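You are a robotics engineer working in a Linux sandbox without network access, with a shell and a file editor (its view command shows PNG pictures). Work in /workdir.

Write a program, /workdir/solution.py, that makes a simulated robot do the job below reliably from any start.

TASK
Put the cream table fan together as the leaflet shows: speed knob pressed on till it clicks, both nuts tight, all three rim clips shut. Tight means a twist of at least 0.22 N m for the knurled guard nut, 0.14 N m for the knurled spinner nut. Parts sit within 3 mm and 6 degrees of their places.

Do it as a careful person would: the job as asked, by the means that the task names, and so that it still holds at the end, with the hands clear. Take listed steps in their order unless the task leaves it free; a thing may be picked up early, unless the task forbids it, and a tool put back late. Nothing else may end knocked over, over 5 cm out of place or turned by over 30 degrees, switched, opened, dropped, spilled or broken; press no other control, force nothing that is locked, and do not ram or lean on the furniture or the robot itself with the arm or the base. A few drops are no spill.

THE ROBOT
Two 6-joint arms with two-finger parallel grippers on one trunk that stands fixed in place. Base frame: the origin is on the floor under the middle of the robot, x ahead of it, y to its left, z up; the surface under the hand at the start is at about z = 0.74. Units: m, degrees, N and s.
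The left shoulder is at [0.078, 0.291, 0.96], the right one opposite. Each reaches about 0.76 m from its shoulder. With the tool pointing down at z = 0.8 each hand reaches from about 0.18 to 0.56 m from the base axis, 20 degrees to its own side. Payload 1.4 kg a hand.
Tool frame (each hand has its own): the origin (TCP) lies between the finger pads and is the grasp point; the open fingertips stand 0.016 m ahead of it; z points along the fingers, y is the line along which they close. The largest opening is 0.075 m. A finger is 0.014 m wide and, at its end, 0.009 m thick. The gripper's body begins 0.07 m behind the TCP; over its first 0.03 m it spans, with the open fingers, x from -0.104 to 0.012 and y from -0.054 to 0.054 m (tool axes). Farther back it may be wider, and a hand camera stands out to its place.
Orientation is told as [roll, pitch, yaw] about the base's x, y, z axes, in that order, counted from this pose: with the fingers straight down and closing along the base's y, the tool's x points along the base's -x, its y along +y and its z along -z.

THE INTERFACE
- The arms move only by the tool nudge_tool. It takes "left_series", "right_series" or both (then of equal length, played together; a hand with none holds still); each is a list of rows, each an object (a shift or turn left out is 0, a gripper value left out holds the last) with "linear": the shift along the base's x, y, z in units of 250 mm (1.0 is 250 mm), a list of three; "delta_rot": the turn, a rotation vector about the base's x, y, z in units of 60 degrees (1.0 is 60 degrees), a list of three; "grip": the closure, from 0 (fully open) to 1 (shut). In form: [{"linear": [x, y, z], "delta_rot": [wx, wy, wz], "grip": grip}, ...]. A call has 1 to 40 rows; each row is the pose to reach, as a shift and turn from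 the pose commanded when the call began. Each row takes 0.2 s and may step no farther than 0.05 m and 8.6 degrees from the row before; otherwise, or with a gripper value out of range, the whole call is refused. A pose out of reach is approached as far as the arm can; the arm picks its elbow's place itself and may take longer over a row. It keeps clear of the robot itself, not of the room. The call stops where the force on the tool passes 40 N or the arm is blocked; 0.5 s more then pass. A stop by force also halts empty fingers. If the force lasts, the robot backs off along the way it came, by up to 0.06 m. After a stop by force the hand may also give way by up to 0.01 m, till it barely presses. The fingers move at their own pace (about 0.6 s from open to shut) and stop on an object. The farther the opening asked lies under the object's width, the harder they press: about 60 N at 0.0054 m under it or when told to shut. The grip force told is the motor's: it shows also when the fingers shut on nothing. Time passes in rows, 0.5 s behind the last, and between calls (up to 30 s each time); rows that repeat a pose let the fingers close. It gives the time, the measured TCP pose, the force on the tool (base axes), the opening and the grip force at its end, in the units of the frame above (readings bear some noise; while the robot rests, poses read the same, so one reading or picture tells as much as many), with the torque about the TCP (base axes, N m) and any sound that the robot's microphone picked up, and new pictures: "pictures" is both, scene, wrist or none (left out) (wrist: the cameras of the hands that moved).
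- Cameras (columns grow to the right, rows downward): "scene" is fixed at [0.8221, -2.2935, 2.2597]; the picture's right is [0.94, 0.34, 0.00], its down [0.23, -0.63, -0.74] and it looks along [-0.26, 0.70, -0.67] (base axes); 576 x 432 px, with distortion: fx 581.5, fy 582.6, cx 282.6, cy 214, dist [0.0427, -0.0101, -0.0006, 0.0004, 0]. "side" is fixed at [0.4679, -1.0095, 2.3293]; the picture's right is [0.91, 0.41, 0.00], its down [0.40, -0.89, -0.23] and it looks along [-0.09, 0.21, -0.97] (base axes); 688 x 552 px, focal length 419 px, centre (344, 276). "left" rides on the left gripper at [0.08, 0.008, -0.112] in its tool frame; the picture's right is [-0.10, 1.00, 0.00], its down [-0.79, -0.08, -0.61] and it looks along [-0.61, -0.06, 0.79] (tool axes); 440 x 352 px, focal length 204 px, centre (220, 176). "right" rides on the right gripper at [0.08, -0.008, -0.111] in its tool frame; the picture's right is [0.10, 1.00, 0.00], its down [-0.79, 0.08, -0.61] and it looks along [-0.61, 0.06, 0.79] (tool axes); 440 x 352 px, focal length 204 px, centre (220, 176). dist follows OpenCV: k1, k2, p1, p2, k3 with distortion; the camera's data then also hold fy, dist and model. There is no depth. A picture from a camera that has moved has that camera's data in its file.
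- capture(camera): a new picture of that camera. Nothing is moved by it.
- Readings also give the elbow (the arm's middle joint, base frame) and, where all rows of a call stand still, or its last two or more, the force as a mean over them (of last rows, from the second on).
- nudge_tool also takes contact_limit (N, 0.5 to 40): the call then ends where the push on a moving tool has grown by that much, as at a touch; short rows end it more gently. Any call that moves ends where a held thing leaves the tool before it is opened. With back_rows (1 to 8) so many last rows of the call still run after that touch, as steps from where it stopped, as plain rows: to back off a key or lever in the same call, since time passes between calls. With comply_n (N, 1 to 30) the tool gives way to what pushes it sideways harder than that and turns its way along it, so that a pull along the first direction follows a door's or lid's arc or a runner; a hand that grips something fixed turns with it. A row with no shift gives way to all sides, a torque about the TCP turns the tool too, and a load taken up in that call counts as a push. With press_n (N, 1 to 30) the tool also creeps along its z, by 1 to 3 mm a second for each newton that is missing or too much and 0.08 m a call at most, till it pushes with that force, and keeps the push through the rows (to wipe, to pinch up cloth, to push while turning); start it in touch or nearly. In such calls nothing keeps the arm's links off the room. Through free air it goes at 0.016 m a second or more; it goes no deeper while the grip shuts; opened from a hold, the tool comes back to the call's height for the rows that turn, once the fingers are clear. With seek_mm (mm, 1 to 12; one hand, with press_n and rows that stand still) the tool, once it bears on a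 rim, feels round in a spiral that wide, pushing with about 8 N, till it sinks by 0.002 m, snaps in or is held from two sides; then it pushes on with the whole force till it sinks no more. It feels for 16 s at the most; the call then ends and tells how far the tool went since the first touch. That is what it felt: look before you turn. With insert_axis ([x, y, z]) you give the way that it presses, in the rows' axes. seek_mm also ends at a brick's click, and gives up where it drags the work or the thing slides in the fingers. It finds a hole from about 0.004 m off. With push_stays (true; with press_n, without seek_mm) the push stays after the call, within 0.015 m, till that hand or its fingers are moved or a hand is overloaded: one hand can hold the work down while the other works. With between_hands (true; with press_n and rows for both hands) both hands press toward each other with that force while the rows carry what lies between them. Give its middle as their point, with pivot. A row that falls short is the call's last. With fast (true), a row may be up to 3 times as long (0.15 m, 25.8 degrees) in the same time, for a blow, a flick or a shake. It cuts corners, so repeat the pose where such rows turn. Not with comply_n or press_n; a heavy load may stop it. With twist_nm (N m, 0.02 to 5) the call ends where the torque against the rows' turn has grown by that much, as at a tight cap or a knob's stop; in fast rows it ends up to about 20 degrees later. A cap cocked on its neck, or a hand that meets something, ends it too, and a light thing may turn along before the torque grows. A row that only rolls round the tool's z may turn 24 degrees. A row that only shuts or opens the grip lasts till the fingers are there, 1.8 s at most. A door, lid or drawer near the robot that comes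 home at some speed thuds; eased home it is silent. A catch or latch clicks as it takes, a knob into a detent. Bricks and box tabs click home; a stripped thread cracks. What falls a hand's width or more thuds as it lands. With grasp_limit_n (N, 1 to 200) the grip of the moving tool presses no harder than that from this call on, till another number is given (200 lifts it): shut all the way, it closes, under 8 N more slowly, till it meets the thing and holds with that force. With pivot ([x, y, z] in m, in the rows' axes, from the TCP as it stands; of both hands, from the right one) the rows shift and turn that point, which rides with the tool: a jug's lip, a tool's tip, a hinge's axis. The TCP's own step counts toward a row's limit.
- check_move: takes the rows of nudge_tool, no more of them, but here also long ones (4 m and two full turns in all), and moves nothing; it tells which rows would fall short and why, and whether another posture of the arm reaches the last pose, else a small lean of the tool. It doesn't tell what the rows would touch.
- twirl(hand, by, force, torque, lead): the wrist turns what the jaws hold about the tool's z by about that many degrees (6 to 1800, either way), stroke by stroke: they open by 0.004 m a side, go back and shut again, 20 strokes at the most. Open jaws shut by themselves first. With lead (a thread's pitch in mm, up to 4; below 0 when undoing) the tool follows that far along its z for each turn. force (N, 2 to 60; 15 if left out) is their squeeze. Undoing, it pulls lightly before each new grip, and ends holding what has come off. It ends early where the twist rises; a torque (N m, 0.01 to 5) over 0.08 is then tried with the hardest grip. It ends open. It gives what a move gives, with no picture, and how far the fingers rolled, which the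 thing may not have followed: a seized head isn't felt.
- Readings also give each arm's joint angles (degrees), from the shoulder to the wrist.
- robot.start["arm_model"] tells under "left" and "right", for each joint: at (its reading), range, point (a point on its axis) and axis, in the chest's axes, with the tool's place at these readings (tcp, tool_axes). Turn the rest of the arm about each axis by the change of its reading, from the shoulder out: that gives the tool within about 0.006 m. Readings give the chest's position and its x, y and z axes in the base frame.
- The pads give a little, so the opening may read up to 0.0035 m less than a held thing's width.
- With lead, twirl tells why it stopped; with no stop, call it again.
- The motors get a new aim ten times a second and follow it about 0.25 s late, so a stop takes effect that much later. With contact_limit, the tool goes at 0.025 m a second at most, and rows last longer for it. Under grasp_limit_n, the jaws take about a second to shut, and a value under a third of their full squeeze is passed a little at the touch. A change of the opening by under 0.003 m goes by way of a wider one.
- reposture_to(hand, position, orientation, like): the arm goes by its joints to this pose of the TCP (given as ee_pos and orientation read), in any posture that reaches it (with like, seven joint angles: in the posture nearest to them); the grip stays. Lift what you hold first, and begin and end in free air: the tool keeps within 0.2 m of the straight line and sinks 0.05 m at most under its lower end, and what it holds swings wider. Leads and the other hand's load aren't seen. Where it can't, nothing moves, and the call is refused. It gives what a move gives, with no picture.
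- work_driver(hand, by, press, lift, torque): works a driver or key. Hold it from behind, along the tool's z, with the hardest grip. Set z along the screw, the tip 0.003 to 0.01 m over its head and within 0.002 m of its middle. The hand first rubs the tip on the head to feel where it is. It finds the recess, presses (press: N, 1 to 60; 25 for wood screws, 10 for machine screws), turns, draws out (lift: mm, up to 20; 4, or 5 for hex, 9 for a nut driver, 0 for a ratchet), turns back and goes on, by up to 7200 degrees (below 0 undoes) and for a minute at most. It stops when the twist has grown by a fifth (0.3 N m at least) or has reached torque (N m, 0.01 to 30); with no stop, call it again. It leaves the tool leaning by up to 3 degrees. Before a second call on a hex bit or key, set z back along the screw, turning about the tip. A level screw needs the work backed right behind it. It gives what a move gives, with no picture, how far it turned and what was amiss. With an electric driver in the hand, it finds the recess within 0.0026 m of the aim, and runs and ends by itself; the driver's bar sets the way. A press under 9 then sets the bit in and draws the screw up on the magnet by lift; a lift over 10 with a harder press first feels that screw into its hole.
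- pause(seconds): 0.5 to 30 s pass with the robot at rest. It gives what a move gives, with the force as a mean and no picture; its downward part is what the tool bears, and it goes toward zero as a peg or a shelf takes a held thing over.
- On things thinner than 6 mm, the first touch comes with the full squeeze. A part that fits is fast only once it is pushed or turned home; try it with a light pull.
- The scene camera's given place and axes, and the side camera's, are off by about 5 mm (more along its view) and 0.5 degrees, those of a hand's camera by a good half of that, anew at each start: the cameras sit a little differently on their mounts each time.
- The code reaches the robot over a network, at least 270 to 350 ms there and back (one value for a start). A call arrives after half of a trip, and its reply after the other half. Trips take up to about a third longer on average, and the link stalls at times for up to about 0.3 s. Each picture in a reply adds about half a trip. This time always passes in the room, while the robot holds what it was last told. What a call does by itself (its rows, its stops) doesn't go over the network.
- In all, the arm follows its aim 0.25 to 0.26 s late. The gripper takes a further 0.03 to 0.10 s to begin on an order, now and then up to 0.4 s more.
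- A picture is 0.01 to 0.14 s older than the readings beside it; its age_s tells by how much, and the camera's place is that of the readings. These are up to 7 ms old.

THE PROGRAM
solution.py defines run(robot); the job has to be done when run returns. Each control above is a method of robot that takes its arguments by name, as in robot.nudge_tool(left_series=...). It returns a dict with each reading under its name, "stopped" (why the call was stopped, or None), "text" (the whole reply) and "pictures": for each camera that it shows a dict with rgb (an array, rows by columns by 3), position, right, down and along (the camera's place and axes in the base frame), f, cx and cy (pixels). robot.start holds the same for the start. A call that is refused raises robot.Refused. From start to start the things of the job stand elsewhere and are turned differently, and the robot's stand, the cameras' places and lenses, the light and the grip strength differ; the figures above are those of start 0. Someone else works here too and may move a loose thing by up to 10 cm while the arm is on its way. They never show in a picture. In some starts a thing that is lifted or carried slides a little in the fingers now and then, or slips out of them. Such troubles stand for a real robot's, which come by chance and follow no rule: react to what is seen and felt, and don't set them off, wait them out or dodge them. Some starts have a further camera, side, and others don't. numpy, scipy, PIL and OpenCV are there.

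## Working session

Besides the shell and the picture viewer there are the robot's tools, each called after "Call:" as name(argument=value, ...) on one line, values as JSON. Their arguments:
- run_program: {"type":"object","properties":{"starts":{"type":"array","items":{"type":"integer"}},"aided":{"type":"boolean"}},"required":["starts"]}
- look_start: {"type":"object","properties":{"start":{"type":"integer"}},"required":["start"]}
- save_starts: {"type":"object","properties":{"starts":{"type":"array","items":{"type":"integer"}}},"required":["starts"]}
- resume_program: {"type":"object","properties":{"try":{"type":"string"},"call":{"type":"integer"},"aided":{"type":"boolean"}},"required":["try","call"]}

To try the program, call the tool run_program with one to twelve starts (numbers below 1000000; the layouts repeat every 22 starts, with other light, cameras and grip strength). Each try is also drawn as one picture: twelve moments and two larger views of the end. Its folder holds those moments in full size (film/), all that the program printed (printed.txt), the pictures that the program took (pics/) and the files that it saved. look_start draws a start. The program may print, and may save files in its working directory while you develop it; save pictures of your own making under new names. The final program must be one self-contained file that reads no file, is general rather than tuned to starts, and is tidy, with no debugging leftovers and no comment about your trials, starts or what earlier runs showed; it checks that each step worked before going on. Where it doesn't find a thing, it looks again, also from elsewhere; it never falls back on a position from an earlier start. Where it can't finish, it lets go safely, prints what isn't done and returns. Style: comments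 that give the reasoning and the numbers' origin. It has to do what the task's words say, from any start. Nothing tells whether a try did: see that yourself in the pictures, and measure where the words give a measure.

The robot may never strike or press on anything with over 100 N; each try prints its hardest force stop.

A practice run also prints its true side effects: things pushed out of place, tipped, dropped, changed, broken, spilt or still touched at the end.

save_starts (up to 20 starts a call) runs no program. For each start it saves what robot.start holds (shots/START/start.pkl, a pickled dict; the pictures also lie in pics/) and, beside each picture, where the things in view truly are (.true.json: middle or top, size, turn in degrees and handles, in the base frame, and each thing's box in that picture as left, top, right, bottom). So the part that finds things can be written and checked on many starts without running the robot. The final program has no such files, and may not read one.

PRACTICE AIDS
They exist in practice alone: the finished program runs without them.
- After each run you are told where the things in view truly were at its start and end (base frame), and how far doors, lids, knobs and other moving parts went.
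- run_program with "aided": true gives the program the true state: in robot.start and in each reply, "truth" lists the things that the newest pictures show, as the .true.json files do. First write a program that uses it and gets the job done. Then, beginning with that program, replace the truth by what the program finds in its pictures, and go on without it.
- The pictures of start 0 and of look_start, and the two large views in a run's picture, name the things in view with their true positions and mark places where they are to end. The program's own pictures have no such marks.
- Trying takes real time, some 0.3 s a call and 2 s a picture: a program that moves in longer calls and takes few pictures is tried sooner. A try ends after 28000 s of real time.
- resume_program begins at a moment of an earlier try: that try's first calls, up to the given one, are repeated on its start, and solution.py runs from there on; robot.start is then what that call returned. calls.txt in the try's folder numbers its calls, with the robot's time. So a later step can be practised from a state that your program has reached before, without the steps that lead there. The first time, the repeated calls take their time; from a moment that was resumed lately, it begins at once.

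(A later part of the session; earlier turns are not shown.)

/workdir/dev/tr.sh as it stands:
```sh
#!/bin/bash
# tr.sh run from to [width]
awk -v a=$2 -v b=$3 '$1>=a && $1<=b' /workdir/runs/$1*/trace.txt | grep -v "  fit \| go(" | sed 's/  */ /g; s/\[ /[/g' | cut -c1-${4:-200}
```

```bash
cd /workdir; grep -n "XX\|!!" runs/028_start22/trace.txt | cut -c1-260 | head -40; echo; awk '$1>=108 && $1<=175' runs/028_start22/trace.txt | sed 's/  */ /g; s/\[ /[/g' | cut -c1-220
```

```text
129: 114   231     !! right None | heard: snap F [-0.5, -0.5, 2.6] T [-0.04, 0.02, -0.03]
165: 136   266         XX track_load the rear guard has shifted in the fingers
166: 136   266       XX align the rear guard has shifted in the fingers
167: 136   266     XX bring the rear guard has shifted in the fingers
168: 136   266   XX put_on the rear guard has shifted in the fingers
169: 136   266 XX fit_rear_guard the rear guard has shifted in the fingers
232: 182   354     XX track_fan the fan is not where it was
233: 182   354     XX seated the fan is not where it was
234: 182   354   XX put_on the fan is not where it was
235: 182   354 XX fit_rear_guard the fan is not where it was
266: 201   443         XX confirm the rear guard is not where it was
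267: 201   443       XX pick the rear guard is not where it was
268: 201   443     XX fetch the rear guard is not where it was
269: 201   443   XX put_on the rear guard is not where it was
270: 201   443 XX fit_rear_guard the rear guard is not where it was
322: 267   593 XX find_again the rear guard is not to be seen
373: 331   745 XX find_again the rear guard is not to be seen

 110 225 go(right,([0.386 -0.118 0.823],.)) -> True off[-1.7 -1.1 0.5] lag[1.7 1. -0.5] 
 111 225 fit fan 1 s0.97 [1.1 1.5 -1.7] [-0. -0. 0.2]
 111 225 track_fan((v)) -> None [449.8 -41.6 738.3] y-41.0 t0.0 err[1.6 1.1 -1.7] y-0.7 tt0 
 113 229 settle(right,[0.387 -0.117 0.802],.) -> 0.001068 
 114 231 !! right None | heard: snap F [-0.5, -0.5, 2.6] T [-0.04, 0.02, -0.03]
 115 232 lean_on(right) -> {} p[387.7 -115.4 797.1] F[-0.1, 0.2, 1.6] 
 117 234 fit fan 1 s0.81 [-0.4 0.1 -1.5] [0. -0. -0.1]
 117 234 track_fan((v)) -> None [449.4 -41.5 738.5] y-41.1 t0.0 err[1.3 1.2 -1.5] y-0.7 tt0 
 117 234 fit speed knob 1 s0.94 [-0.9 -0.5 -0.9] [-1.6 -0.2 -0. ]
 117 234 refit(speed knob,(v),(0.001,0.001,0.002,2,2,3),(6,4,3,2,1.5)) -> True [385.6 -114.7 761.4] y-11.1 t1.9 err[0.4 2.2 -2.6] tt0 | on fan [-0. -97.1 22.9] true [0. -97.3 24. ] y71 
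 117 234 seated(speed knob,[0. -0.098 0.024],(v)) -> True 
 117 234 fit_rear_guard()
 117 234 look_ahead()
 117 234 put_on(rear guard,[0. 0. 0.149],180,0.068,0.0135)
 117 234 fetch(rear guard,{},180)
 117 234 pick(rear guard,Plan(2.19 right row3 way12 turn180))
 118 237 grip(right,0.03,30) -> {} w30.0 F0.0 
 121 243 go(right,([0.496 -0.265 0.816],.)) -> True off[-0.8 -0.4 0.7] lag[0.8 0.4 -0.7] 
 122 243 fit rear guard 1 s0.77 [2.8 0.9 -1.2] [0. -0. 0.2]
 122 243 refit(rear guard,(v),(0.004,0.004,0.001,0,0,3),(8,6,4,3,2,1.5)) -> True [587.3 -256.1 738.8] y65.5 t0.0 err[0.8 1.9 -1.2] y-1.1 tt0 
 122 243 confirm(rear guard,(v)) -> None [587.3 -256.1 738.8] y65.5 t0.0 err[0.8 1.9 -1.2] y-1.1 tt0 
 124 246 fit rear guard 1 s0.86 [0.1 -0.1 0.1] [0. -0. 0.]
 124 246 refit(rear guard,(v),(0.002,0.002,0.001,0,0,3),(8,6,4,3,2,1.5)) -> True [587.4 -256.2 739. ] y65.6 t0.0 err[0.9 1.8 -1. ] y-1.1 tt0 
 124 246 confirm(rear guard,(v),0.002) -> None [587.4 -256.2 739. ] y65.6 t0.0 err[0.9 1.8 -1. ] y-1.1 tt0 
 128 252 settle(right,[0.499 -0.264 0.775],.) -> 0.00161 
 129 254 grip(right,0) -> {} w4.5 F59.8 
 131 255 fit rear guard 1 s0.18 [-2.8 1. 2.3] [0.3 0.1 0.1]
 131 255 fit rear guard 1 s0.81 [-1.9 -1.3 -6.4] [0.3 4.4 -0.1]
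 131 255 track_load(right,(v)) -> None [577. -258.6 761.5] y65.6 t6.2 err[-1.5 1.6 13.5] y-0.1 tt7 
 131 255 = -> Plan(2.19 right row3 way12 turn180) 
 131 255 bring(right,([0. 0. 0.149],.),0.068,0.0175)
 133 262 go(right,([0.43 -0.129 0.992],.)) -> True off[-1. -4. -3.6] lag[1.8 2.8 3.5] 
 134 266 go(left,([0.355 0.042 1.046],.)) -> True off[0.5 2.9 -0.7] lag[0.4 -1.8 0.8] 
 134 266 watch(left,[0.449 -0.041 0.906],f) -> True 
 134 266 align(right,([0. 0. 0.149],.),0.068,True,0.002)
 136 266 fit fan 2 s0.65 [-1.6 -1.4 0. ] [0. -0. -0.1]
 136 266 fit fan 2 s0.65 [-1.6 -1.4 0. ] [0. -0. -0.3]
 136 266 track_fan((v,v)) -> None [447.9 -42.8 740. ] y-41.2 t0.0 err[-0.3 -0.1 0. ] y-0.8 tt0 
 136 266 fit rear guard 2 s0.35 [-0.4 1.9 -0.3] [0. -1.3 0.7]
 136 266 fit rear guard 2 s0.40 [-3.4 -2. -4. ] [-2.2 1.9 -2.6]
 136 266 XX track_load the rear guard has shifted in the fingers
 136 266 XX align the rear guard has shifted in the fingers
 136 266 XX bring the rear guard has shifted in the fingers
 136 266 XX put_on the rear guard has shifted in the fingers
 136 266 XX fit_rear_guard the rear guard has shifted in the fingers
 136 266 clear_hands()
 136 266 lift_off(right,([0.003 -0.002 0.211],.),0.01374)
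 138 272 = -> True 
 139 276 go(left,([0.26 0.38 1.03],.)) -> True off[1.5 -0.3 0.6] lag[-1.3 -0.4 -0.6] 
 139 276 set_down(right,([0.587 -0.256 0.739],.))
 140 280 go(right,([0.498 -0.263 0.815],.)) -> True off[-5.5 0.2 -3.5] lag[5.7 0.8 3.4] 
 143 286 lean_on(right) -> {} p[502.1 -261.9 778.7] F[-0.3, 0.2, 0.4] 
 144 287 grip(right,0.03) -> {} w30.2 F0.1 
 147 294 go(right,([0.26 -0.38 1.03],.)) -> True off[0.4 0.5 -0.3] lag[-0.1 0.1 0.3] 
 147 294 fit_rear_guard()
 147 294 look_ahead()
 147 294 put_on(rear guard,[0. 0. 0.149],180,0.068,0.0135)
 147 294 fetch(rear guard,{},180)
 147 294 pick(rear guard,Plan(2.19 right row11 way6 turn180))
 149 300 go(right,([0.541 -0.183 0.816],.)) -> True off[-0.3 -0.7 1.2] lag[0.4 0.7 -1.2] 
 150 300 fit rear guard 1 s0.89 [-0.8 -1.5 -1. ] [0. -0. -2.5]
 150 300 refit(rear guard,(v),(0.004,0.004,0.001,0,0,3),(8,6,4,3,2,1.5)) -> True [592.1 -256.8 739. ] y63.1 t0.0 err[0.6 2.1 -1. ] y0.4 tt0 
 150 300 confirm(rear guard,(v)) -> None [592.1 -256.8 739. ] y63.1 t0.0 err[0.6 2.1 -1. ] y0.4 tt0 
 152 303 fit rear guard 1 s0.88 [0.6 0.2 -0.2] [0. -0. -0.4]
 152 303 refit(rear guard,(v),(0.002,0.002,0.001,0,0,3),(8,6,4,3,2,1.5)) -> True [592.7 -256.6 738.8] y62.7 t0.0 err[1.3 2.3 -1.2] y-0.0 tt0 
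 152 303 confirm(rear guard,(v),0.002) -> None [592.7 -256.6 738.8] y62.7 t0.0 err[1.3 2.3 -1.2] y-0.0 tt0 
 153 305 settle(right,[0.545 -0.182 0.775],.) -> 0.000184 
 154 306 grip(right,0) -> {} w4.3 F59.8 
 156 308 fit rear guard 1 s0.44 [-0.8 1.2 -3.1] [2. 3.8 0.3]
 156 308 fit rear guard 1 s0.83 [0.8 1.5 -5. ] [3.9 3. 1.8]
 156 308 track_load(right,(v)) -> None [589.5 -253.2 762. ] y64.7 t6.3 err[0.1 2.8 12. ] y0.0 tt6 
 156 308 = -> Plan(2.19 right row11 way6 turn180) 
 156 308 bring(right,([0. 0. 0.149],.),0.068,0.0175)
 158 315 go(right,([0.361 -0.071 0.993],.)) -> True off[-1.1 -3.5 -4.9] lag[2.1 2.4 4.8] 
 159 318 go(left,([0.419 0.079 1.048],.)) -> True off[-0.5 1.9 1. ] lag[1.3 -0.6 -1.1] 
 159 318 watch(left,[0.448 -0.043 0.907],f) -> True 
 159 318 align(right,([0. 0. 0.149],.),0.068,True,0.002)
 161 318 fit fan 2 s0.63 [0.2 0.3 0.6] [0. -0. 0.1]
 161 318 fit fan 2 s0.63 [0.2 0.3 0.6] [0. -0. 0.2]
 161 318 track_fan((v,v)) -> None [448. -42.5 740.6] y-41.1 t0.0 err[-0.1 0.2 0.6] y-0.7 tt0 
 161 318 fit rear guard 2 s0.77 [-1.2 -0.5 0.2] [-0.1 0.9 -0.3]
 161 318 track_load(right,(v,v)) -> None [444.3 -47. 950.3] y138.5 t2.5 err[-1.9 -0.9 5.3] y-0.2 tt2 | on fan [0.1 -5.8 209.7] true [0.7 -3.8 205. ] y179 
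 162 321 settle(right,[0.362 -0.071 0.992],.) -> 0.001777 
 164 321 fit fan 2 s0.67 [-0.1 -0.1 0.3] [0. -0. 0.1]
 164 321 fit fan 2 s0.67 [-0.1 -0.1 0.3] [0. -0. 0.1]
 164 321 track_fan((v,v)) -> None [447.9 -42.6 740.3] y-41.0 t0.0 err[-0.3 0.1 0.3] y-0.6 tt0 
 164 321 fit rear guard 2 s0.76 [-1.3 -0.4 -0. ] [-0.1 0.9 -0.2]
 164 321 track_load(right,(v,v)) -> None [447.6 -42.8 955.8] y138.9 t0.3 err[-1.5 -0.8 1.8] y0.2 tt1 | on fan [-0.1 -0.3 215.5] true [0.2 1.1 214. ] y179 
 164 321 settle(right,[0.362 -0.071 0.991],.) -> 0.001547 
 165 325 align(right,([0. 0. 0.149],.),0.0175,True,0.0007)
 167 325 fit fan 2 s0.48 [0.1 0.9 -0.1] [0. -0. -0.]
 167 325 fit fan 2 s0.48 [0.1 1. -0.2] [0. -0. 0.]
 167 325 track_fan((v,v)) -> None [448. -41.7 739.9] y-41.0 t0.0 err[-0.2 1. -0.1] y-0.7 tt0 
 167 325 fit rear guard 2 s0.75 [-1.4 -0.6 -0. ] [-0. 1. -0.4]
 167 325 track_load(right,(v,v)) -> None [447. -42.5 914.5] y139.0 t0.6 err[-1.1 0.5 1.5] y-0.7 tt1 | on fan [-0.2 -1.3 174.6] true [0.1 -0.3 173. ] y180 
 168 328 settle(right,[0.363 -0.07 0.94 ],.) -> 0.0006653 
 168 328 = -> True 
 168 328 lower(right,([0. 0. 0.149],.),0.0135,1.5)
 171 333 settle(right,[0.363 -0.07 0.938],.) -> 0.001376 
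 172 335 feel_in(right,([0.363 -0.07 0.93 ],.),([0.004 0.004 0.008],.))
 174 342 = -> 0.003431 
 174 342 lift_off(right,([0. 0. 0.149],.),0.0185)
```

```bash
cd /workdir; awk '$1>=174 && $1<=205' runs/028_start22/trace.txt | sed 's/  */ /g; s/\[ /[/g' | cut -c1-220; cat runs/028_start22/printed.txt | tail -20; ls runs/028_start22
```

```text
 174 342 = -> 0.003431 
 174 342 lift_off(right,([0. 0. 0.149],.),0.0185)
 177 349 = -> False 
 178 351 lean_on(right) -> {} p[358.8 -73.9 942.4] F[-0.4, -0.8, -0.2] 
 179 352 grip(right,0.03) -> {} w30.2 F0.5 
 182 354 fit head 2 s0.24 [0.3 0. -0.3] [0. -0. 0.]
 182 354 fit head 2 s0.23 [-1.4 -1.3 -1.8] [-0. 0. -0.6]
 182 354 XX track_fan the fan is not where it was
 182 354 XX seated the fan is not where it was
 182 354 XX put_on the fan is not where it was
 182 354 XX fit_rear_guard the fan is not where it was
 182 354 clear_hands()
 183 359 go(left,([0.26 0.38 1.03],.)) -> True off[1.5 -1. -1.9] lag[-1.2 0.3 1.9] 
 185 366 go(right,([0.26 -0.38 1.03],.)) -> True off[1.5 0.3 -2.4] lag[-1.2 0.5 2.4] 
 185 366 find_again(fan)
 185 366 go(left,([0.336 -0.059 0.805],.)) -> False off[-74.5 438.4 222.6] lag[-1.1 0.3 2. ] cpu12
 186 388 go(left,([0.335 -0.035 0.805],.)) -> True off[0.4 3.8 -0.7] lag[0.8 -2.7 0.8] cpu6
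 186 388 watch(left,[0.448 -0.042 0.74 ],f,(0.25,0.31),(fan)) -> True cpu17
 188 397 go(left,([0.479 0.08 0.88 ],.)) -> True off[-1.4 -1.3 2.6] lag[0.5 -0.3 -2.8] cpu3
 188 397 watch(left,[0.448 -0.042 0.74 ],f,(0.25,0.31),(fan)) -> True cpu3
 191 404 go(left,([0.26 0.38 1.03],.)) -> True off[2.4 -0.4 0.3] lag[-2.5 0.6 -0.3] 
 193 410 go(right,([0.462 -0.182 0.861],.)) -> True off[0.7 -2.4 2.4] lag[-0.6 2.4 -2.4] 
 193 410 watch(right,[0.448 -0.042 0.74 ],f,(0.25,0.31),(fan)) -> True 
 195 423 go(right,([0.339 -0.031 0.806],.)) -> True off[0.5 1.4 1.8] lag[-0.6 -1.4 -1.7] cpu5
 195 423 watch(right,[0.448 -0.042 0.74 ],f,(0.25,0.31),(fan)) -> True cpu5
 197 430 go(right,([0.26 -0.38 1.03],.)) -> True off[-0.3 0.9 -2.7] lag[0.6 -0.1 2.7] 
 197 430 fit fan 4 s0.65 [-1.9 -0.5 -0. ] [0. 0. -0.4]
 197 430 fit fan 4 s0.30 [1.2 0.4 -0.9] [0. -0. 6.]
 197 430 fit fan 4 s0.21 [-1.6 4.4 -0.2] [0. 0. 5.]
 197 430 fit fan 4 s0.11 [-3.1 9.5 0.6] [-0. -0. 2.6]
 197 430 fit fan 4 s0.19 [1.2 -0.2 1.7] [0. -0. 6.7]
 197 430 fit fan 4 s0.16 [-1.3 -1.9 0.1] [-0. 0. -6.4]
 197 430 locate(fan,(v,v,v,v)) -> True [448.1 -43. 740. ] y-40.4 t0.0 
 197 430 fit_rear_guard()
 197 430 put_on(rear guard,[0. 0. 0.149],180,0.068,0.0135)
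 197 430 fetch(rear guard,{},180)
 197 430 pick(rear guard,Plan(2.20 left row2 way0 turn180))
 198 436 grip(left,0.03,30) -> {} w30.2 F0.0 
 200 443 go(left,([0.376 0.011 0.983],.)) -> True off[-1.2 1. 2.7] lag[1.2 -1.1 -2.7] 
 201 443 fit rear guard 1 s0.26 [-0.6 -1.5 2.2] [-0. -0. 1.3]
 201 443 refit(rear guard,(v),(0.004,0.004,0.001,0,0,3),(8,6,4,3,2,1.5)) -> False [442.7 -47.4 904.8] y139.8 t2.8 err[3.5 0.8 43.8] y-30.9 tt18 | on fan [-1.3 -6.8 164.8] true [-3.2 -10. 121. ] y211 
 201 443 XX confirm the rear guard is not where it was
 201 443 XX pick the rear guard is not where it was
 201 443 XX fetch the rear guard is not where it was
 201 443 XX put_on the rear guard is not where it was
 201 443 XX fit_rear_guard the rear guard is not where it was
 201 443 clear_hands()
 203 450 go(left,([0.26 0.38 1.03],.)) -> True off[-0.1 0.2 -1. ] lag[0.4 -0.9 1.1] 
 203 450 find_again(rear guard)
 204 455 go(left,([0.382 -0.054 1.02 ],.)) -> True off[-1.3 3.2 2.9] lag[2.5 -2.1 -2.8] 
 204 455 watch(left,[0.443 -0.047 0.905],f,(0.25,0.31),(rear guard)) -> True 
fit_rear_guard: the rear guard has shifted in the fingers
fit_rear_guard: the fan is not where it was
fit_rear_guard: the rear guard is not where it was
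fit_rear_guard: the rear guard is not to be seen
fit_rear_guard: the rear guard is not to be seen
Giving up: the rear guard is not to be seen. Not done: the rear guard, the guard nut, the propeller, the spinner nut, the front guard, the rim clips.
calls 331 clock 745.1 real 578 cpu 83
calls.txt
dump.pkl
film.png
log.pkl
printed.txt
solution.py
trace.txt
```

```bash
cd /workdir; for s in 24 25 31; do echo "== $s"; cat runs/028_start$s/printed.txt; grep "XX\|!!" runs/028_start$s/trace.txt | sed 's/  */ /g' | cut -c1-230 | grep -v "XX \(align\|bring\|put_on\|fetch\|fit_\)" | head -50; done
```

```text
== 24
fit_knob: the speed knob does not go on
fit_guard_nut: the guard nut is not where it was
The fan is put together.
calls 873 clock 1987.8 real 1748 cpu 79
 228 412 !! left None | heard: snap F [0.0, 0.4, -0.7] T [0.28, -0.01, 0.04]
 278 510 XX confirm the guard nut is not where it was
 278 510 XX pick the guard nut is not where it was
 425 903 !! left stopped in row 3 (left hand): the torque grew by the amount asked; the commanded pose is now the measured one | stopped in row 3 (left hand): the torque grew by the amount asked; the commanded pose is now the meas
 503 1104 !! left stopped in row 22 (left hand): the torque grew by the amount asked; the commanded pose is now the measured one | stopped in row 22 (left hand): the torque grew by the amount asked; the commanded pose is now the m
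 723 1667 !! left stopped in row 8 (left hand): the torque grew by the amount asked; the commanded pose is now the measured one | stopped in row 8 (left hand): the torque grew by the amount asked; the commanded pose is now the mea
 730 1682 !! left stopped in row 10 (left hand): the torque grew by the amount asked; the commanded pose is now the measured one | stopped in row 10 (left hand): the torque grew by the amount asked; the commanded pose is now the m
== 25
fit_propeller: no hand can carry the propeller to the fan
fit_propeller: no hand can carry the propeller to the fan
fit_propeller: no hand can carry the propeller to the fan
fit_propeller: no hand can carry the propeller to the fan
fit_propeller: no hand can carry the propeller to the fan
Giving up: no hand can carry the propeller to the fan. Not done: the propeller, the spinner nut, the front guard, the rim clips.
calls 535 clock 1222.1 real 1058 cpu 74
 129 255 !! right None | heard: snap F [-0.1, -0.2, 5.2] T [0.02, 0.0, -0.01]
 481 1090 !! right stopped in row 3 (right hand): the torque grew by the amount asked; the commanded pose is now the measured one | stopped in row 3 (right hand): the torque grew by the amount asked; the commanded pose is now the 
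 529 1209 !! right stopped in row 27 (right hand): the torque grew by the amount asked; the commanded pose is now the measured one | stopped in row 27 (right hand): the torque grew by the amount asked; the commanded pose is now th
== 31
fit_front_guard: the front guard has slipped out of the fingers
fit_front_guard: the front guard is not to be seen
fit_front_guard: the front guard is not to be seen
fit_front_guard: the front guard is not to be seen
fit_front_guard: the front guard is not to be seen
Giving up: the front guard is not to be seen. Not done: the front guard, the rim clips.
calls 918 clock 2156.8 real 1751 cpu 134
 187 391 !! right None | heard: snap F [0.2, -0.4, 2.9] T [-0.02, 0.01, -0.03]
 379 877 !! right stopped in row 16 (right hand): the torque grew by the amount asked; the commanded pose is now the measured one | stopped in row 16 (right hand): the torque grew by the amount asked; the commanded pose is now the
 386 891 !! right stopped in row 10 (right hand): the torque grew by the amount asked; the commanded pose is now the measured one | stopped in row 10 (right hand): the torque grew by the amount asked; the commanded pose is now the
 609 1467 !! right stopped in row 5 (right hand): the torque grew by the amount asked; the commanded pose is now the measured one | stopped in row 5 (right hand): the torque grew by the amount asked; the commanded pose is now the 
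 615 1480 !! right stopped in row 12 (right hand): the torque grew by the amount asked; the commanded pose is now the measured one | stopped in row 12 (right hand): the torque grew by the amount asked; the commanded pose is now th
 640 1522 !! right stopped in row 6 (right hand): the held thing left the tool; the commanded pose is now the measured one | stopped in row 6 (right hand): the held thing left the tool; the commanded pose is now the measured one F
 711 1683 XX find_again the front guard is not to be seen
 780 1843 XX find_again the front guard is not to be seen
 849 2001 XX find_again the front guard is not to be seen
 918 2157 XX find_again the front guard is not to be seen
```

```bash
cd /workdir; dev/tr.sh 028_start24 55 235 190
```

```text
 55 116 locate(fan,(v,v,v,v,v,v,v)) -> True [442.7 -54.9 743.8] y-39.5 t0.0 
 55 116 locate(front guard,(v,v,v,v,v,v,v)) -> True [307.8 119.3 743.4] y69.6 t0.0 
 55 116 locate(propeller,(v,v,v,v,v,v,v)) -> True [682.5 -36. 743.7] y12.7 t0.0 
 55 116 locate(rear guard,(v,v,v,v,v,v,v)) -> True [559.2 -206. 744.2] y133.1 t0.0 
 55 116 locate(guard nut,(v,v,v,v,v,v,v)) -> True [394.2 261.1 744.6] y-0.0 t0.0 
 55 116 locate(speed knob,(v,v,v,v,v,v,v)) -> True [428.1 193.9 743.1] y-0.0 t0.0 
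 55 116 locate(spinner nut,(v,v,v,v,v,v,v)) -> True [569.1 77. 742.5] y0.0 t0.0 
 55 116 refit(fan,(v,v,v,v,v,v,v),(0.002,0.002,0,0,0,2),(2,1.5)) -> True [442.7 -54.8 740. ] y-39.5 t0.0 
 55 116 refit(front guard,(v,v,v,v,v,v,v),(0.002,0.002,0,0,0,2),(2,1.5)) -> True [307.9 119.5 740. ] y69.6 t0.0 
 55 116 refit(propeller,(v,v,v,v,v,v,v),(0.002,0.002,0,0,0,2),(2,1.5)) -> True [682.7 -35.7 740. ] y12.6 t0.0 
 55 116 refit(rear guard,(v,v,v,v,v,v,v),(0.002,0.002,0,0,0,2),(2,1.5)) -> True [559.6 -205.8 740. ] y133.2 t0.0 
 55 116 refit(guard nut,(v,v,v,v,v,v,v),(0.002,0.002,0,0,0,2),(2,1.5)) -> True [394.7 261.7 740. ] y0.0 t0.0 
 55 116 refit(speed knob,(v,v,v,v,v,v,v),(0.002,0.002,0,0,0,2),(2,1.5)) -> True [428.1 194.1 740. ] y-0.0 t0.0 
 55 116 refit(spinner nut,(v,v,v,v,v,v,v),(0.002,0.002,0,0,0,2),(2,1.5)) -> True [568.6 77.3 740. ] y0.0 t0.0 
 55 116 frame 1.47 [-5.7 -4.4 -0. ]
 55 116 fan [442.7 -54.8 740. ] y-39.5 t0.0 err[0.3 -0.5 -0. ] y-0.0 tt0
 55 116 front guard [307.9 119.5 740. ] y69.6 t0.0 err[0.6 -0.1 -0. ] y0.1 tt0
 55 116 propeller [682.7 -35.7 740. ] y12.6 t0.0 err[-3.7 2. 0. ] y0.2 tt0
 55 116 rear guard [559.6 -205.8 740. ] y133.2 t0.0 err[0.9 0.2 0. ] y-0.2 tt0
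 55 116 guard nut [394.7 261.7 740. ] y0.0 t0.0 err[1. -0.2 0. ] tt0
 55 116 speed knob [428.1 194.1 740. ] y-0.0 t0.0 err[0.7 -0.6 -0. ] tt0
 55 116 spinner nut [568.6 77.3 740. ] y0.0 t0.0 err[0.2 -0.9 -0. ] tt0
 55 116 = -> None clutter 203 cpu18
 55 116 fit_knob()
 55 116 put_on(speed knob,[0. -0.098 0.024],None,0.03,0.009,0.003)
 55 116 fetch(speed knob,{},None)
 55 116 pick(speed knob,Plan(1.47 left row8 way35 turn70))
 56 135 grip(left,0.0506,30) -> {} w51.0 F0.1 
 59 140 refit(speed knob,(v),(0.004,0.004,0.001,0,0,3),(8,6,4,3,2,1.5)) -> True [430.2 192.2 740.3] y0.0 t0.0 err[2.8 -2.5 0.3] tt0 
 59 140 confirm(speed knob,(v)) -> None [430.2 192.2 740.3] y0.0 t0.0 err[2.8 -2.5 0.3] tt0 
 61 142 refit(speed knob,(v),(0.002,0.002,0.001,0,0,3),(8,6,4,3,2,1.5)) -> True [430.8 192.4 741. ] y0.0 t0.0 err[3.4 -2.3 1. ] tt0 
 61 142 confirm(speed knob,(v),0.002) -> None [430.8 192.4 741. ] y0.0 t0.0 err[3.4 -2.3 1. ] tt0 
 63 146 settle(left,[0.424 0.194 0.761],.) -> 0.0003919 
 64 147 grip(left,0) -> {} w25.2 F56.5 
 66 149 track_load(left,(v)) -> None [426.3 192.7 779. ] y-0.2 t0.4 err[1.9 -3. 2. ] tt0 
 66 149 = -> Plan(1.47 left row8 way35 turn70) 
 66 149 bring(left,([0. -0.098 0.024],.),0.03,0.013)
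 70 163 watch(right,[0.381 -0.13 0.777],f) -> True 
 70 163 align(left,([0. -0.098 0.024],.),0.03,True,0.002)
 72 163 track_fan((v,v)) -> None [445.2 -53.1 739.3] y-38.8 t0.0 err[2.7 1.3 -0.7] y0.8 tt0 
 72 163 track_load(left,(v,v)) -> None [378.5 -131.5 797.7] y30.3 t0.5 err[1.8 0.2 -1.3] tt1 | on fan [-2.9 -102.9 58.5] true [-1.5 -101.5 59. ] y101 
 76 170 settle(left,[0.378 -0.131 0.812],.) -> 0.001631 
 78 170 track_fan((v,v)) -> None [445.6 -52.8 739.1] y-38.4 t0.0 err[3.1 1.5 -0.9] y1.1 tt0 
 78 170 track_load(left,(v,v)) -> None [385.8 -128.4 792.7] y31.5 t0.1 err[3.2 0.2 -0.3] tt0 | on fan [0.2 -96.3 53.5] true [1.1 -95.3 53. ] y102 
 78 170 settle(left,[0.378 -0.131 0.812],.) -> 0.001354 
 79 173 align(left,([0. -0.098 0.024],.),0.013,True,0.0007)
 81 173 track_fan((v,v)) -> None [445.6 -52.4 738.8] y-38.5 t0.0 err[3.2 2. -1.2] y1.1 tt0 
 81 173 track_load(left,(v,v)) -> None [386.6 -131.2 786.3] y31.5 t0.9 err[1.9 0.3 -0.7] tt1 | on fan [2.8 -98.4 47.5] true [4.6 -96.2 47. ] y102 
 87 184 settle(left,[0.379 -0.131 0.795],.) -> 0.001088 
 89 184 track_fan((v,v)) -> None [445.6 -52.3 738.9] y-38.5 t0.0 err[3.2 2.1 -1.1] y1.0 tt0 
 89 184 track_load(left,(v,v)) -> None [384.4 -129.5 776.6] y31.5 t0.3 err[1.7 0. -0.4] tt1 | on fan [0.2 -98.6 37.7] true [1.8 -96. 37. ] y102 
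 92 189 settle(left,[0.379 -0.131 0.795],.) -> 0.0005598 
 92 189 = -> True 
 92 189 lower(left,([0. -0.098 0.024],.),0.009,1.5)
 95 194 settle(left,[0.379 -0.131 0.792],.) -> 0.0008243 
 96 196 feel_in(left,([0.379 -0.131 0.785],.),([0. -0. -0.002],.))
 97 202 = -> 0.01077 
 97 202 lift_off(left,([0. -0.098 0.024],.),0.014)
 98 204 = -> True 
 98 204 align(left,([0. -0.098 0.024],.),0.013,True,0.0005)
 100 204 track_fan((v,v)) -> None [445.5 -53.3 739.3] y-38.5 t0.0 err[3. 1.1 -0.7] y1.1 tt0 
 100 204 track_load(left,(v,v)) -> None [387.2 -130.2 779.7] y31.4 t0.6 err[1.5 -0.7 -0.3] tt1 | on fan [2.2 -96.5 40.4] true [4. -94.1 40. ] y101 
 106 214 settle(left,[0.379 -0.131 0.795],.) -> 0.002686 
 108 214 track_fan((v,v)) -> None [445.5 -53. 739.1] y-38.6 t0.0 err[3. 1.3 -0.9] y0.9 tt0 
 108 214 track_load(left,(v,v)) -> None [384.6 -127.3 774.8] y31.6 t0.5 err[2. 0.2 -0.2] tt0 | on fan [-1.2 -96.1 35.8] true [0.4 -94.5 35. ] y102 
 114 225 settle(left,[0.379 -0.131 0.795],.) -> 0.002533 
 116 225 track_fan((v,v)) -> None [445.4 -52.9 739.2] y-38.5 t0.0 err[3. 1.4 -0.8] y1.0 tt0 
 116 225 track_load(left,(v,v)) -> None [384.6 -130.4 778.5] y31.3 t0.3 err[1.9 -0.8 -0.5] tt0 | on fan [0.7 -98.5 39.3] true [1.8 -96. 39. ] y101 
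 122 235 settle(left,[0.379 -0.131 0.795],.) -> 0.001365 
 124 235 track_fan((v,v)) -> None [445.5 -52.7 739.1] y-38.5 t0.0 err[3.1 1.7 -0.9] y1.0 tt0 
 124 235 track_load(left,(v,v)) -> None [386.4 -128.7 775.8] y31.7 t0.3 err[2.7 -0.2 -0.2] tt0 | on fan [1.1 -96.3 36.7] true [1.9 -94.6 36. ] y101 
 130 245 settle(left,[0.378 -0.132 0.794],.) -> 0.001417 
 130 245 lower(left,([0. -0.098 0.024],.),0.009,1.5)
 133 250 settle(left,[0.378 -0.132 0.792],.) -> 0.001133 
 134 252 feel_in(left,([0.378 -0.132 0.784],.),([-0.001 -0.002 -0.004],.))
 135 258 = -> 0.01111 
 135 258 lift_off(left,([0. -0.098 0.024],.),0.014)
 135 258 = -> True 
 135 258 align(left,([0. -0.098 0.024],.),0.013,True,0.0005)
 137 258 track_fan((v,v)) -> None [445.7 -52.1 738.8] y-38.5 t0.0 err[3.2 2.2 -1.2] y1.1 tt0 
 137 258 track_load(left,(v,v)) -> None [388.4 -134.3 773.8] y31.7 t1.5 err[2.6 0.2 -0.2] tt2 | on fan [6.2 -99.9 35. ] true [7.3 -97.9 34. ] y101 
 143 268 settle(left,[0.379 -0.131 0.794],.) -> 0.00217 
 145 268 track_fan((v,v)) -> None [445.5 -52.8 739.2] y-38.6 t0.0 err[3.1 1.6 -0.8] y0.9 tt0 
 145 268 track_load(left,(v,v)) -> None [384.4 -126.9 775.9] y31.5 t1.0 err[1.8 0.6 -1.1] tt1 | on fan [-1.5 -96.1 36.7] true [0.4 -94.5 37. ] y101 
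 151 278 settle(left,[0.378 -0.131 0.794],.) -> 0.001747 
 153 278 track_fan((v,v)) -> None [445.2 -53.1 739.2] y-38.6 t0.0 err[2.8 1.2 -0.8] y1.0 tt0 
 153 278 track_load(left,(v,v)) -> None [383.5 -129.6 776.8] y31.3 t0.3 err[0.8 -1.1 -0.2] tt1 | on fan [-0.6 -98.3 37.6] true [1.1 -95.3 37. ] y101 
 159 289 settle(left,[0.379 -0.132 0.795],.) -> 0.002022 
 159 289 lower(left,([0. -0.098 0.024],.),0.009,1.5)
 162 293 settle(left,[0.379 -0.132 0.792],.) -> 0.003457 
 163 296 feel_in(left,([0.379 -0.132 0.785],.),([-0. -0. -0.004],.))
 164 301 = -> 0.0107 
 164 301 lift_off(left,([0. -0.098 0.024],.),0.014)
 165 304 = -> True 
 165 304 align(left,([0. -0.098 0.024],.),0.013,True,0.0005)
 167 304 track_fan((v,v)) -> None [445.3 -53. 739.5] y-38.4 t0.0 err[2.9 1.4 -0.5] y1.1 tt0 
 167 304 track_load(left,(v,v)) -> None [387.1 -131.7 780.8] y31.4 t1.4 err[2.4 -0.2 -0.2] tt1 | on fan [3.3 -97.8 41.3] true [4.6 -96.2 41. ] y101 
 173 314 settle(left,[0.379 -0.131 0.795],.) -> 0.0008721 
 175 314 track_fan((v,v)) -> None [445.6 -52.5 739.3] y-38.5 t0.0 err[3.1 1.8 -0.7] y1.1 tt0 
 175 314 track_load(left,(v,v)) -> None [385.6 -129.4 776.3] y31.7 t0.3 err[2.9 0.2 -0.7] tt1 | on fan [0.9 -97.5 37. ] true [1.8 -96. 37. ] y101 
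 181 324 settle(left,[0.379 -0.131 0.795],.) -> 0.005938 
 181 324 XX put_on the speed knob does not go on
 181 324 XX fit_knob the speed knob does not go on
 181 324 clear_hands()
 181 324 lift_off(left,([0.001 -0.098 0.043],.),0.000191)
 181 324 = -> True 
 182 328 set_down(left,([0.431 0.192 0.741],.))
 188 342 lean_on(left) -> {} p[425. 194.4 761. ] F[0.4, -0.7, -1.1] 
 189 343 grip(left,0.0506) -> {} w50.3 F0.1 
 192 350 fit_knob()
 192 350 put_on(speed knob,[0. -0.098 0.024],None,0.03,0.009,0.003)
 192 350 fetch(speed knob,{},None)
 192 350 pick(speed knob,Plan(1.44 left row8 way35 turn70))
 195 356 refit(speed knob,(v),(0.004,0.004,0.001,0,0,3),(8,6,4,3,2,1.5)) -> True [431.5 192.5 740.1] y0.1 t0.0 err[3.1 -2.2 0.1] tt0 
 195 356 confirm(speed knob,(v)) -> None [431.5 192.5 740.1] y0.1 t0.0 err[3.1 -2.2 0.1] tt0 
 197 358 refit(speed knob,(v),(0.002,0.002,0.001,0,0,3),(8,6,4,3,2,1.5)) -> True [432.1 192.7 740.8] y0.1 t0.0 err[3.7 -2.1 0.8] tt0 
 197 358 confirm(speed knob,(v),0.002) -> None [432.1 192.7 740.8] y0.1 t0.0 err[3.7 -2.1 0.8] tt0 
 198 360 settle(left,[0.425 0.194 0.761],.) -> 0.0005314 
 199 362 grip(left,0) -> {} w25.2 F55.7 
 201 364 track_load(left,(v)) -> None [427.6 192.9 779.7] y0.1 t0.2 err[2.2 -2.8 1.7] tt1 
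 201 364 = -> Plan(1.44 left row8 way35 turn70) 
 201 364 bring(left,([0. -0.098 0.024],.),0.03,0.013)
 205 379 watch(right,[0.385 -0.129 0.776],f) -> True 
 205 379 align(left,([0. -0.098 0.024],.),0.03,True,0.002)
 207 379 track_fan((v,v)) -> None [445.4 -52.7 739.7] y-38.8 t0.0 err[3. 1.6 -0.3] y0.8 tt0 
 207 379 track_load(left,(v,v)) -> None [384.4 -128.5 794.4] y31.7 t0.6 err[2.7 0. -0.6] tt1 | on fan [-0.2 -97.3 54.7] true [0.4 -95.9 55. ] y101 
 207 379 settle(left,[0.377 -0.131 0.813],.) -> 0.0008391 
 208 382 align(left,([0. -0.098 0.024],.),0.013,True,0.0007)
 210 382 track_fan((v,v)) -> None [445.3 -52.9 739.7] y-38.7 t0.0 err[2.9 1.4 -0.3] y0.8 tt0 
 210 382 track_load(left,(v,v)) -> None [385.6 -128.2 780.7] y31.2 t0.1 err[2.9 0.3 -1.3] tt1 | on fan [0.5 -96.1 41. ] true [1.1 -95.3 42. ] y100 
 215 390 settle(left,[0.377 -0.132 0.796],.) -> 0.0001867 
 217 390 track_fan((v,v)) -> None [445.5 -52.8 740.1] y-38.5 t0.0 err[3.1 1.5 0.1] y1.0 tt0 
 217 390 track_load(left,(v,v)) -> None [384.3 -129.1 776.7] y31.2 t0.4 err[3.7 0.5 -0.3] tt0 | on fan [-0.4 -97.8 36.6] true [0.3 -97.4 37. ] y100 
 223 400 settle(left,[0.378 -0.132 0.796],.) -> 0.001487 
 223 400 = -> True 
 223 400 lower(left,([0. -0.098 0.024],.),0.009,1.5)
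 226 405 settle(left,[0.378 -0.132 0.794],.) -> 0.001882 
 227 407 feel_in(left,([0.378 -0.132 0.786],.),([-0.001 0. -0.002],.))
 228 412 !! left None | heard: snap F [0.0, 0.4, -0.7] T [0.28, -0.01, 0.04]
 229 414 = -> -0.001363 
 230 416 lean_on(left) -> {} p[377.1 -130.8 782.2] F[1.0, -2.8, 0.8] 
 231 417 grip(left,0.0506) -> {} w51.0 F0.0 
 234 419 track_fan((v,v)) -> None [445.1 -53.3 740.3] y-39.0 t0.0 err[2.6 1. 0.3] y0.6 tt0 
 234 419 refit(speed knob,(v,v),(0.001,0.001,0.002,2,2,3),(6,4,3,2,1.5)) -> True [383.1 -129.4 763. ] y30.2 t0.9 err[3.4 0.2 -1. ] tt0 | on fan [-0.3 -98.2 22.7] true [-0.5 -98. 24. ] y97 
 234 419 seated(speed knob,[0. -0.098 0.024],(v,v),0.003) -> True 
 234 419 fit_rear_guard()
 234 419 look_ahead()
 234 419 plan_drag(f) -> Drag(2.00 left b120 [-35.4 -35.4 0. ]) cpu4
 234 419 put_on(rear guard,[0. 0. 0.149],180,0.068,0.0135)
 234 419 fetch(rear guard,{},180)
 234 419 pick(rear guard,Plan(2.20 right row2 way7 turn180))
```

```bash
cd /workdir; dev/tr.sh 028_start31 615 645 200; grep -v "fit \|go(" runs/028_start25/trace.txt | awk '$1>=529' | sed 's/  */ /g' | cut -c1-200 | head -40
```

```text
 615 1480 !! right stopped in row 12 (right hand): the torque grew by the amount asked; the commanded pose is now the measured one | stopped in row 12 (right hand): the torque grew by the amount asked
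 615 1480 swing(right,50) -> stopped T[0.03, 0.06, -0.04] az57 
 616 1481 lean_on(right) -> {} p[496. -95.9 953.7] F[-0.6, -0.3, 0.2] 
 617 1482 grip(right,0.0422) -> {} w42.0 F0.0 
 618 1482 track_fan((v)) -> None [499.1 -91.9 740.8] y-50.5 t0.0 err[0.9 -1.1 0.8] y-1.3 tt0 
 618 1482 refit(spinner nut,(v),(0.0005,0.0005,0.002,2,2,0)) -> True [499.2 -92.1 933.3] y-0.0 t0.5 err[0.6 -1.6 -1.7] tt0 | on fan [0.2 -0. 192.4] true [-0. 0.5 195. ] y-124 
 618 1482 measure_nut(right,spinner nut,[0. 0. 0.195]) -> -0.002062 
 619 1485 fit_front_guard()
 619 1485 put_on(front guard,[0. 0. 0.181],120,0.0445,0.006)
 619 1485 fetch(front guard,{},120)
 619 1485 pick(front guard,Plan(2.10 right row7 way29 turn120))
 620 1487 grip(right,0.0734,30) -> {} w72.9 F0.0 
 624 1494 refit(front guard,(v),(0.004,0.004,0.001,0,0,3),(8,6,4,3,2,1.5)) -> True [360.2 39.1 739.9] y81.4 t0.0 err[2.2 -0.9 -0.1] y-1.4 tt0 
 624 1494 track_clips((v)) -> None [360.2 39.1 739.9] y62.5 t0.0 err[2.2 -0.9 -0.1] y-20.3 tt0 
 624 1494 confirm(front guard,(v)) -> None [360.2 39.1 739.9] y62.5 t0.0 err[2.2 -0.9 -0.1] y-20.3 tt0 
 626 1496 refit(front guard,(v),(0.002,0.002,0.001,0,0,3),(8,6,4,3,2,1.5)) -> True [360. 39.3 739.7] y62.1 t0.0 err[2. -0.7 -0.3] y-20.7 tt0 
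 626 1496 track_clips((v)) -> None [360. 39.3 739.7] y44.1 t0.0 err[2. -0.7 -0.3] y-38.7 tt0 
 626 1496 confirm(front guard,(v),0.002) -> None [360. 39.3 739.7] y44.1 t0.0 err[2. -0.7 -0.3] y-38.7 tt0 
 627 1499 settle(right,[0.355 0.042 0.802],.) -> 0.001003 
 628 1501 grip(right,0) -> {} w48.0 F56.2 
 630 1503 track_load(right,(v)) -> None [355.1 37.2 769.2] y44.1 t1.0 err[1.2 -0.8 3.2] y-38.7 tt1 
 630 1503 = -> Plan(2.10 right row7 way29 turn120) 
 630 1503 bring(right,([0. 0. 0.181],.),0.0445,0.01)
 633 1515 watch(left,[0.499 -0.092 0.932],f) -> True 
 633 1515 align(right,([0. 0. 0.181],.),0.0445,True,0.002)
 635 1515 track_fan((v,v)) -> None [498.5 -91.5 741.6] y-50.5 t0.0 err[0.3 -0.8 1.6] y-1.3 tt0 
 635 1515 track_load(right,(v,v)) -> None [492.3 -94.2 951.2] y67.9 t2.8 err[-0.3 -2.7 7.2] y-39.9 tt3 | on fan [-1.9 -6.5 209.7] true [-3.2 -4.7 204. ] y37 
 636 1518 settle(right,[0.494 -0.092 1.037],.) -> 0.001951 
 638 1518 track_fan((v,v)) -> None [498.3 -91.5 741.6] y-50.5 t0.0 err[0.1 -0.8 1.6] y-1.3 tt0 
 638 1518 track_load(right,(v,v)) -> None [499.1 -91. 965.4] y69.4 t0.6 err[0.5 -2.5 1.4] y-40.4 tt1 | on fan [0. 1. 223.7] true [-1.5 1.8 224. ] y39 
 639 1520 settle(right,[0.494 -0.092 1.037],.) -> 0.0005505 
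 640 1522 !! right stopped in row 6 (right hand): the held thing left the tool; the commanded pose is now the measured one | stopped in row 6 (right hand): the held thing left the tool; the commanded 
 640 1522 XX bring the front guard has slipped out of the fingers
 640 1522 XX put_on the front guard has slipped out of the fingers
 640 1522 XX fit_front_guard the front guard has slipped out of the fingers
 640 1522 clear_hands()
 642 1530 find_again(front guard)
 644 1538 watch(left,[0.5 -0.091 0.74 ],f,(0.25,0.31),(front guard)) -> True 
 529 1209 !! right stopped in row 27 (right hand): the torque grew by the amount asked; the commanded pose is now the measured one | stopped in row 27 (right hand): the torque grew by the amount asked
 529 1209 swing(right,50) -> stopped T[0.16, 0.18, 0.03] az32 
 530 1210 lean_on(right) -> {} p[ 558.2 -132.5 910.9] F[0.6, -0.4, 0.6] 
 531 1212 grip(right,0.0562) -> {} w56.2 F0.0 
 532 1212 track_fan((v)) -> None [ 564.2 -129.8 740.9] y-43.9 t0.0 err[ 0.2 -1.1 0.9] y-0.6 tt0 
 532 1212 refit(guard nut,(v),(0.0005,0.0005,0.002,2,2,0)) -> True [ 564.2 -129.6 891.6] y0.0 t0.4 err[-0.6 -1.7 -0.4] tt0 | on fan [ -0.2 0.1 150.7] true [ 0. 1.1 152. ] y58 
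 532 1212 measure_nut(right,guard nut,[0. 0. 0.151]) -> -1.989e-06 
 533 1214 fit_propeller()
 533 1214 plan_drag(f) -> None 
 533 1214 put_on(propeller,[0. 0. 0.169],None,0.0495,0.0335)
 533 1214 fetch(propeller,{},None)
 533 1214 relay(propeller,f,right)
 533 1214 = -> False 
 533 1214 XX fetch no hand can carry the propeller to the fan
 533 1214 XX put_on no hand can carry the propeller to the fan
 533 1214 XX fit_propeller no hand can carry the propeller to the fan
 533 1214 clear_hands()
 535 1222 fit_propeller()
 535 1222 plan_drag(f) -> None 
 535 1222 put_on(propeller,[0. 0. 0.169],None,0.0495,0.0335)
 535 1222 fetch(propeller,{},None)
 535 1222 relay(propeller,f,right)
 535 1222 = -> False 
 535 1222 XX fetch no hand can carry the propeller to the fan
 535 1222 XX put_on no hand can carry the propeller to the fan
 535 1222 XX fit_propeller no hand can carry the propeller to the fan
 535 1222 clear_hands()
 535 1222 fit_propeller()
 535 1222 plan_drag(f) -> None 
 535 1222 put_on(propeller,[0. 0. 0.169],None,0.0495,0.0335)
 535 1222 fetch(propeller,{},None)
 535 1222 relay(propeller,f,right)
 535 1222 = -> False 
 535 1222 XX fetch no hand can carry the propeller to the fan
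 535 1222 XX put_on no hand can carry the propeller to the fan
 535 1222 XX fit_propeller no hand can carry the propeller to the fan
 535 1222 clear_hands()
 535 1222 fit_propeller()
 535 1222 plan_drag(f) -> None 
 535 1222 put_on(propeller,[0. 0. 0.169],None,0.0495,0.0335)
```

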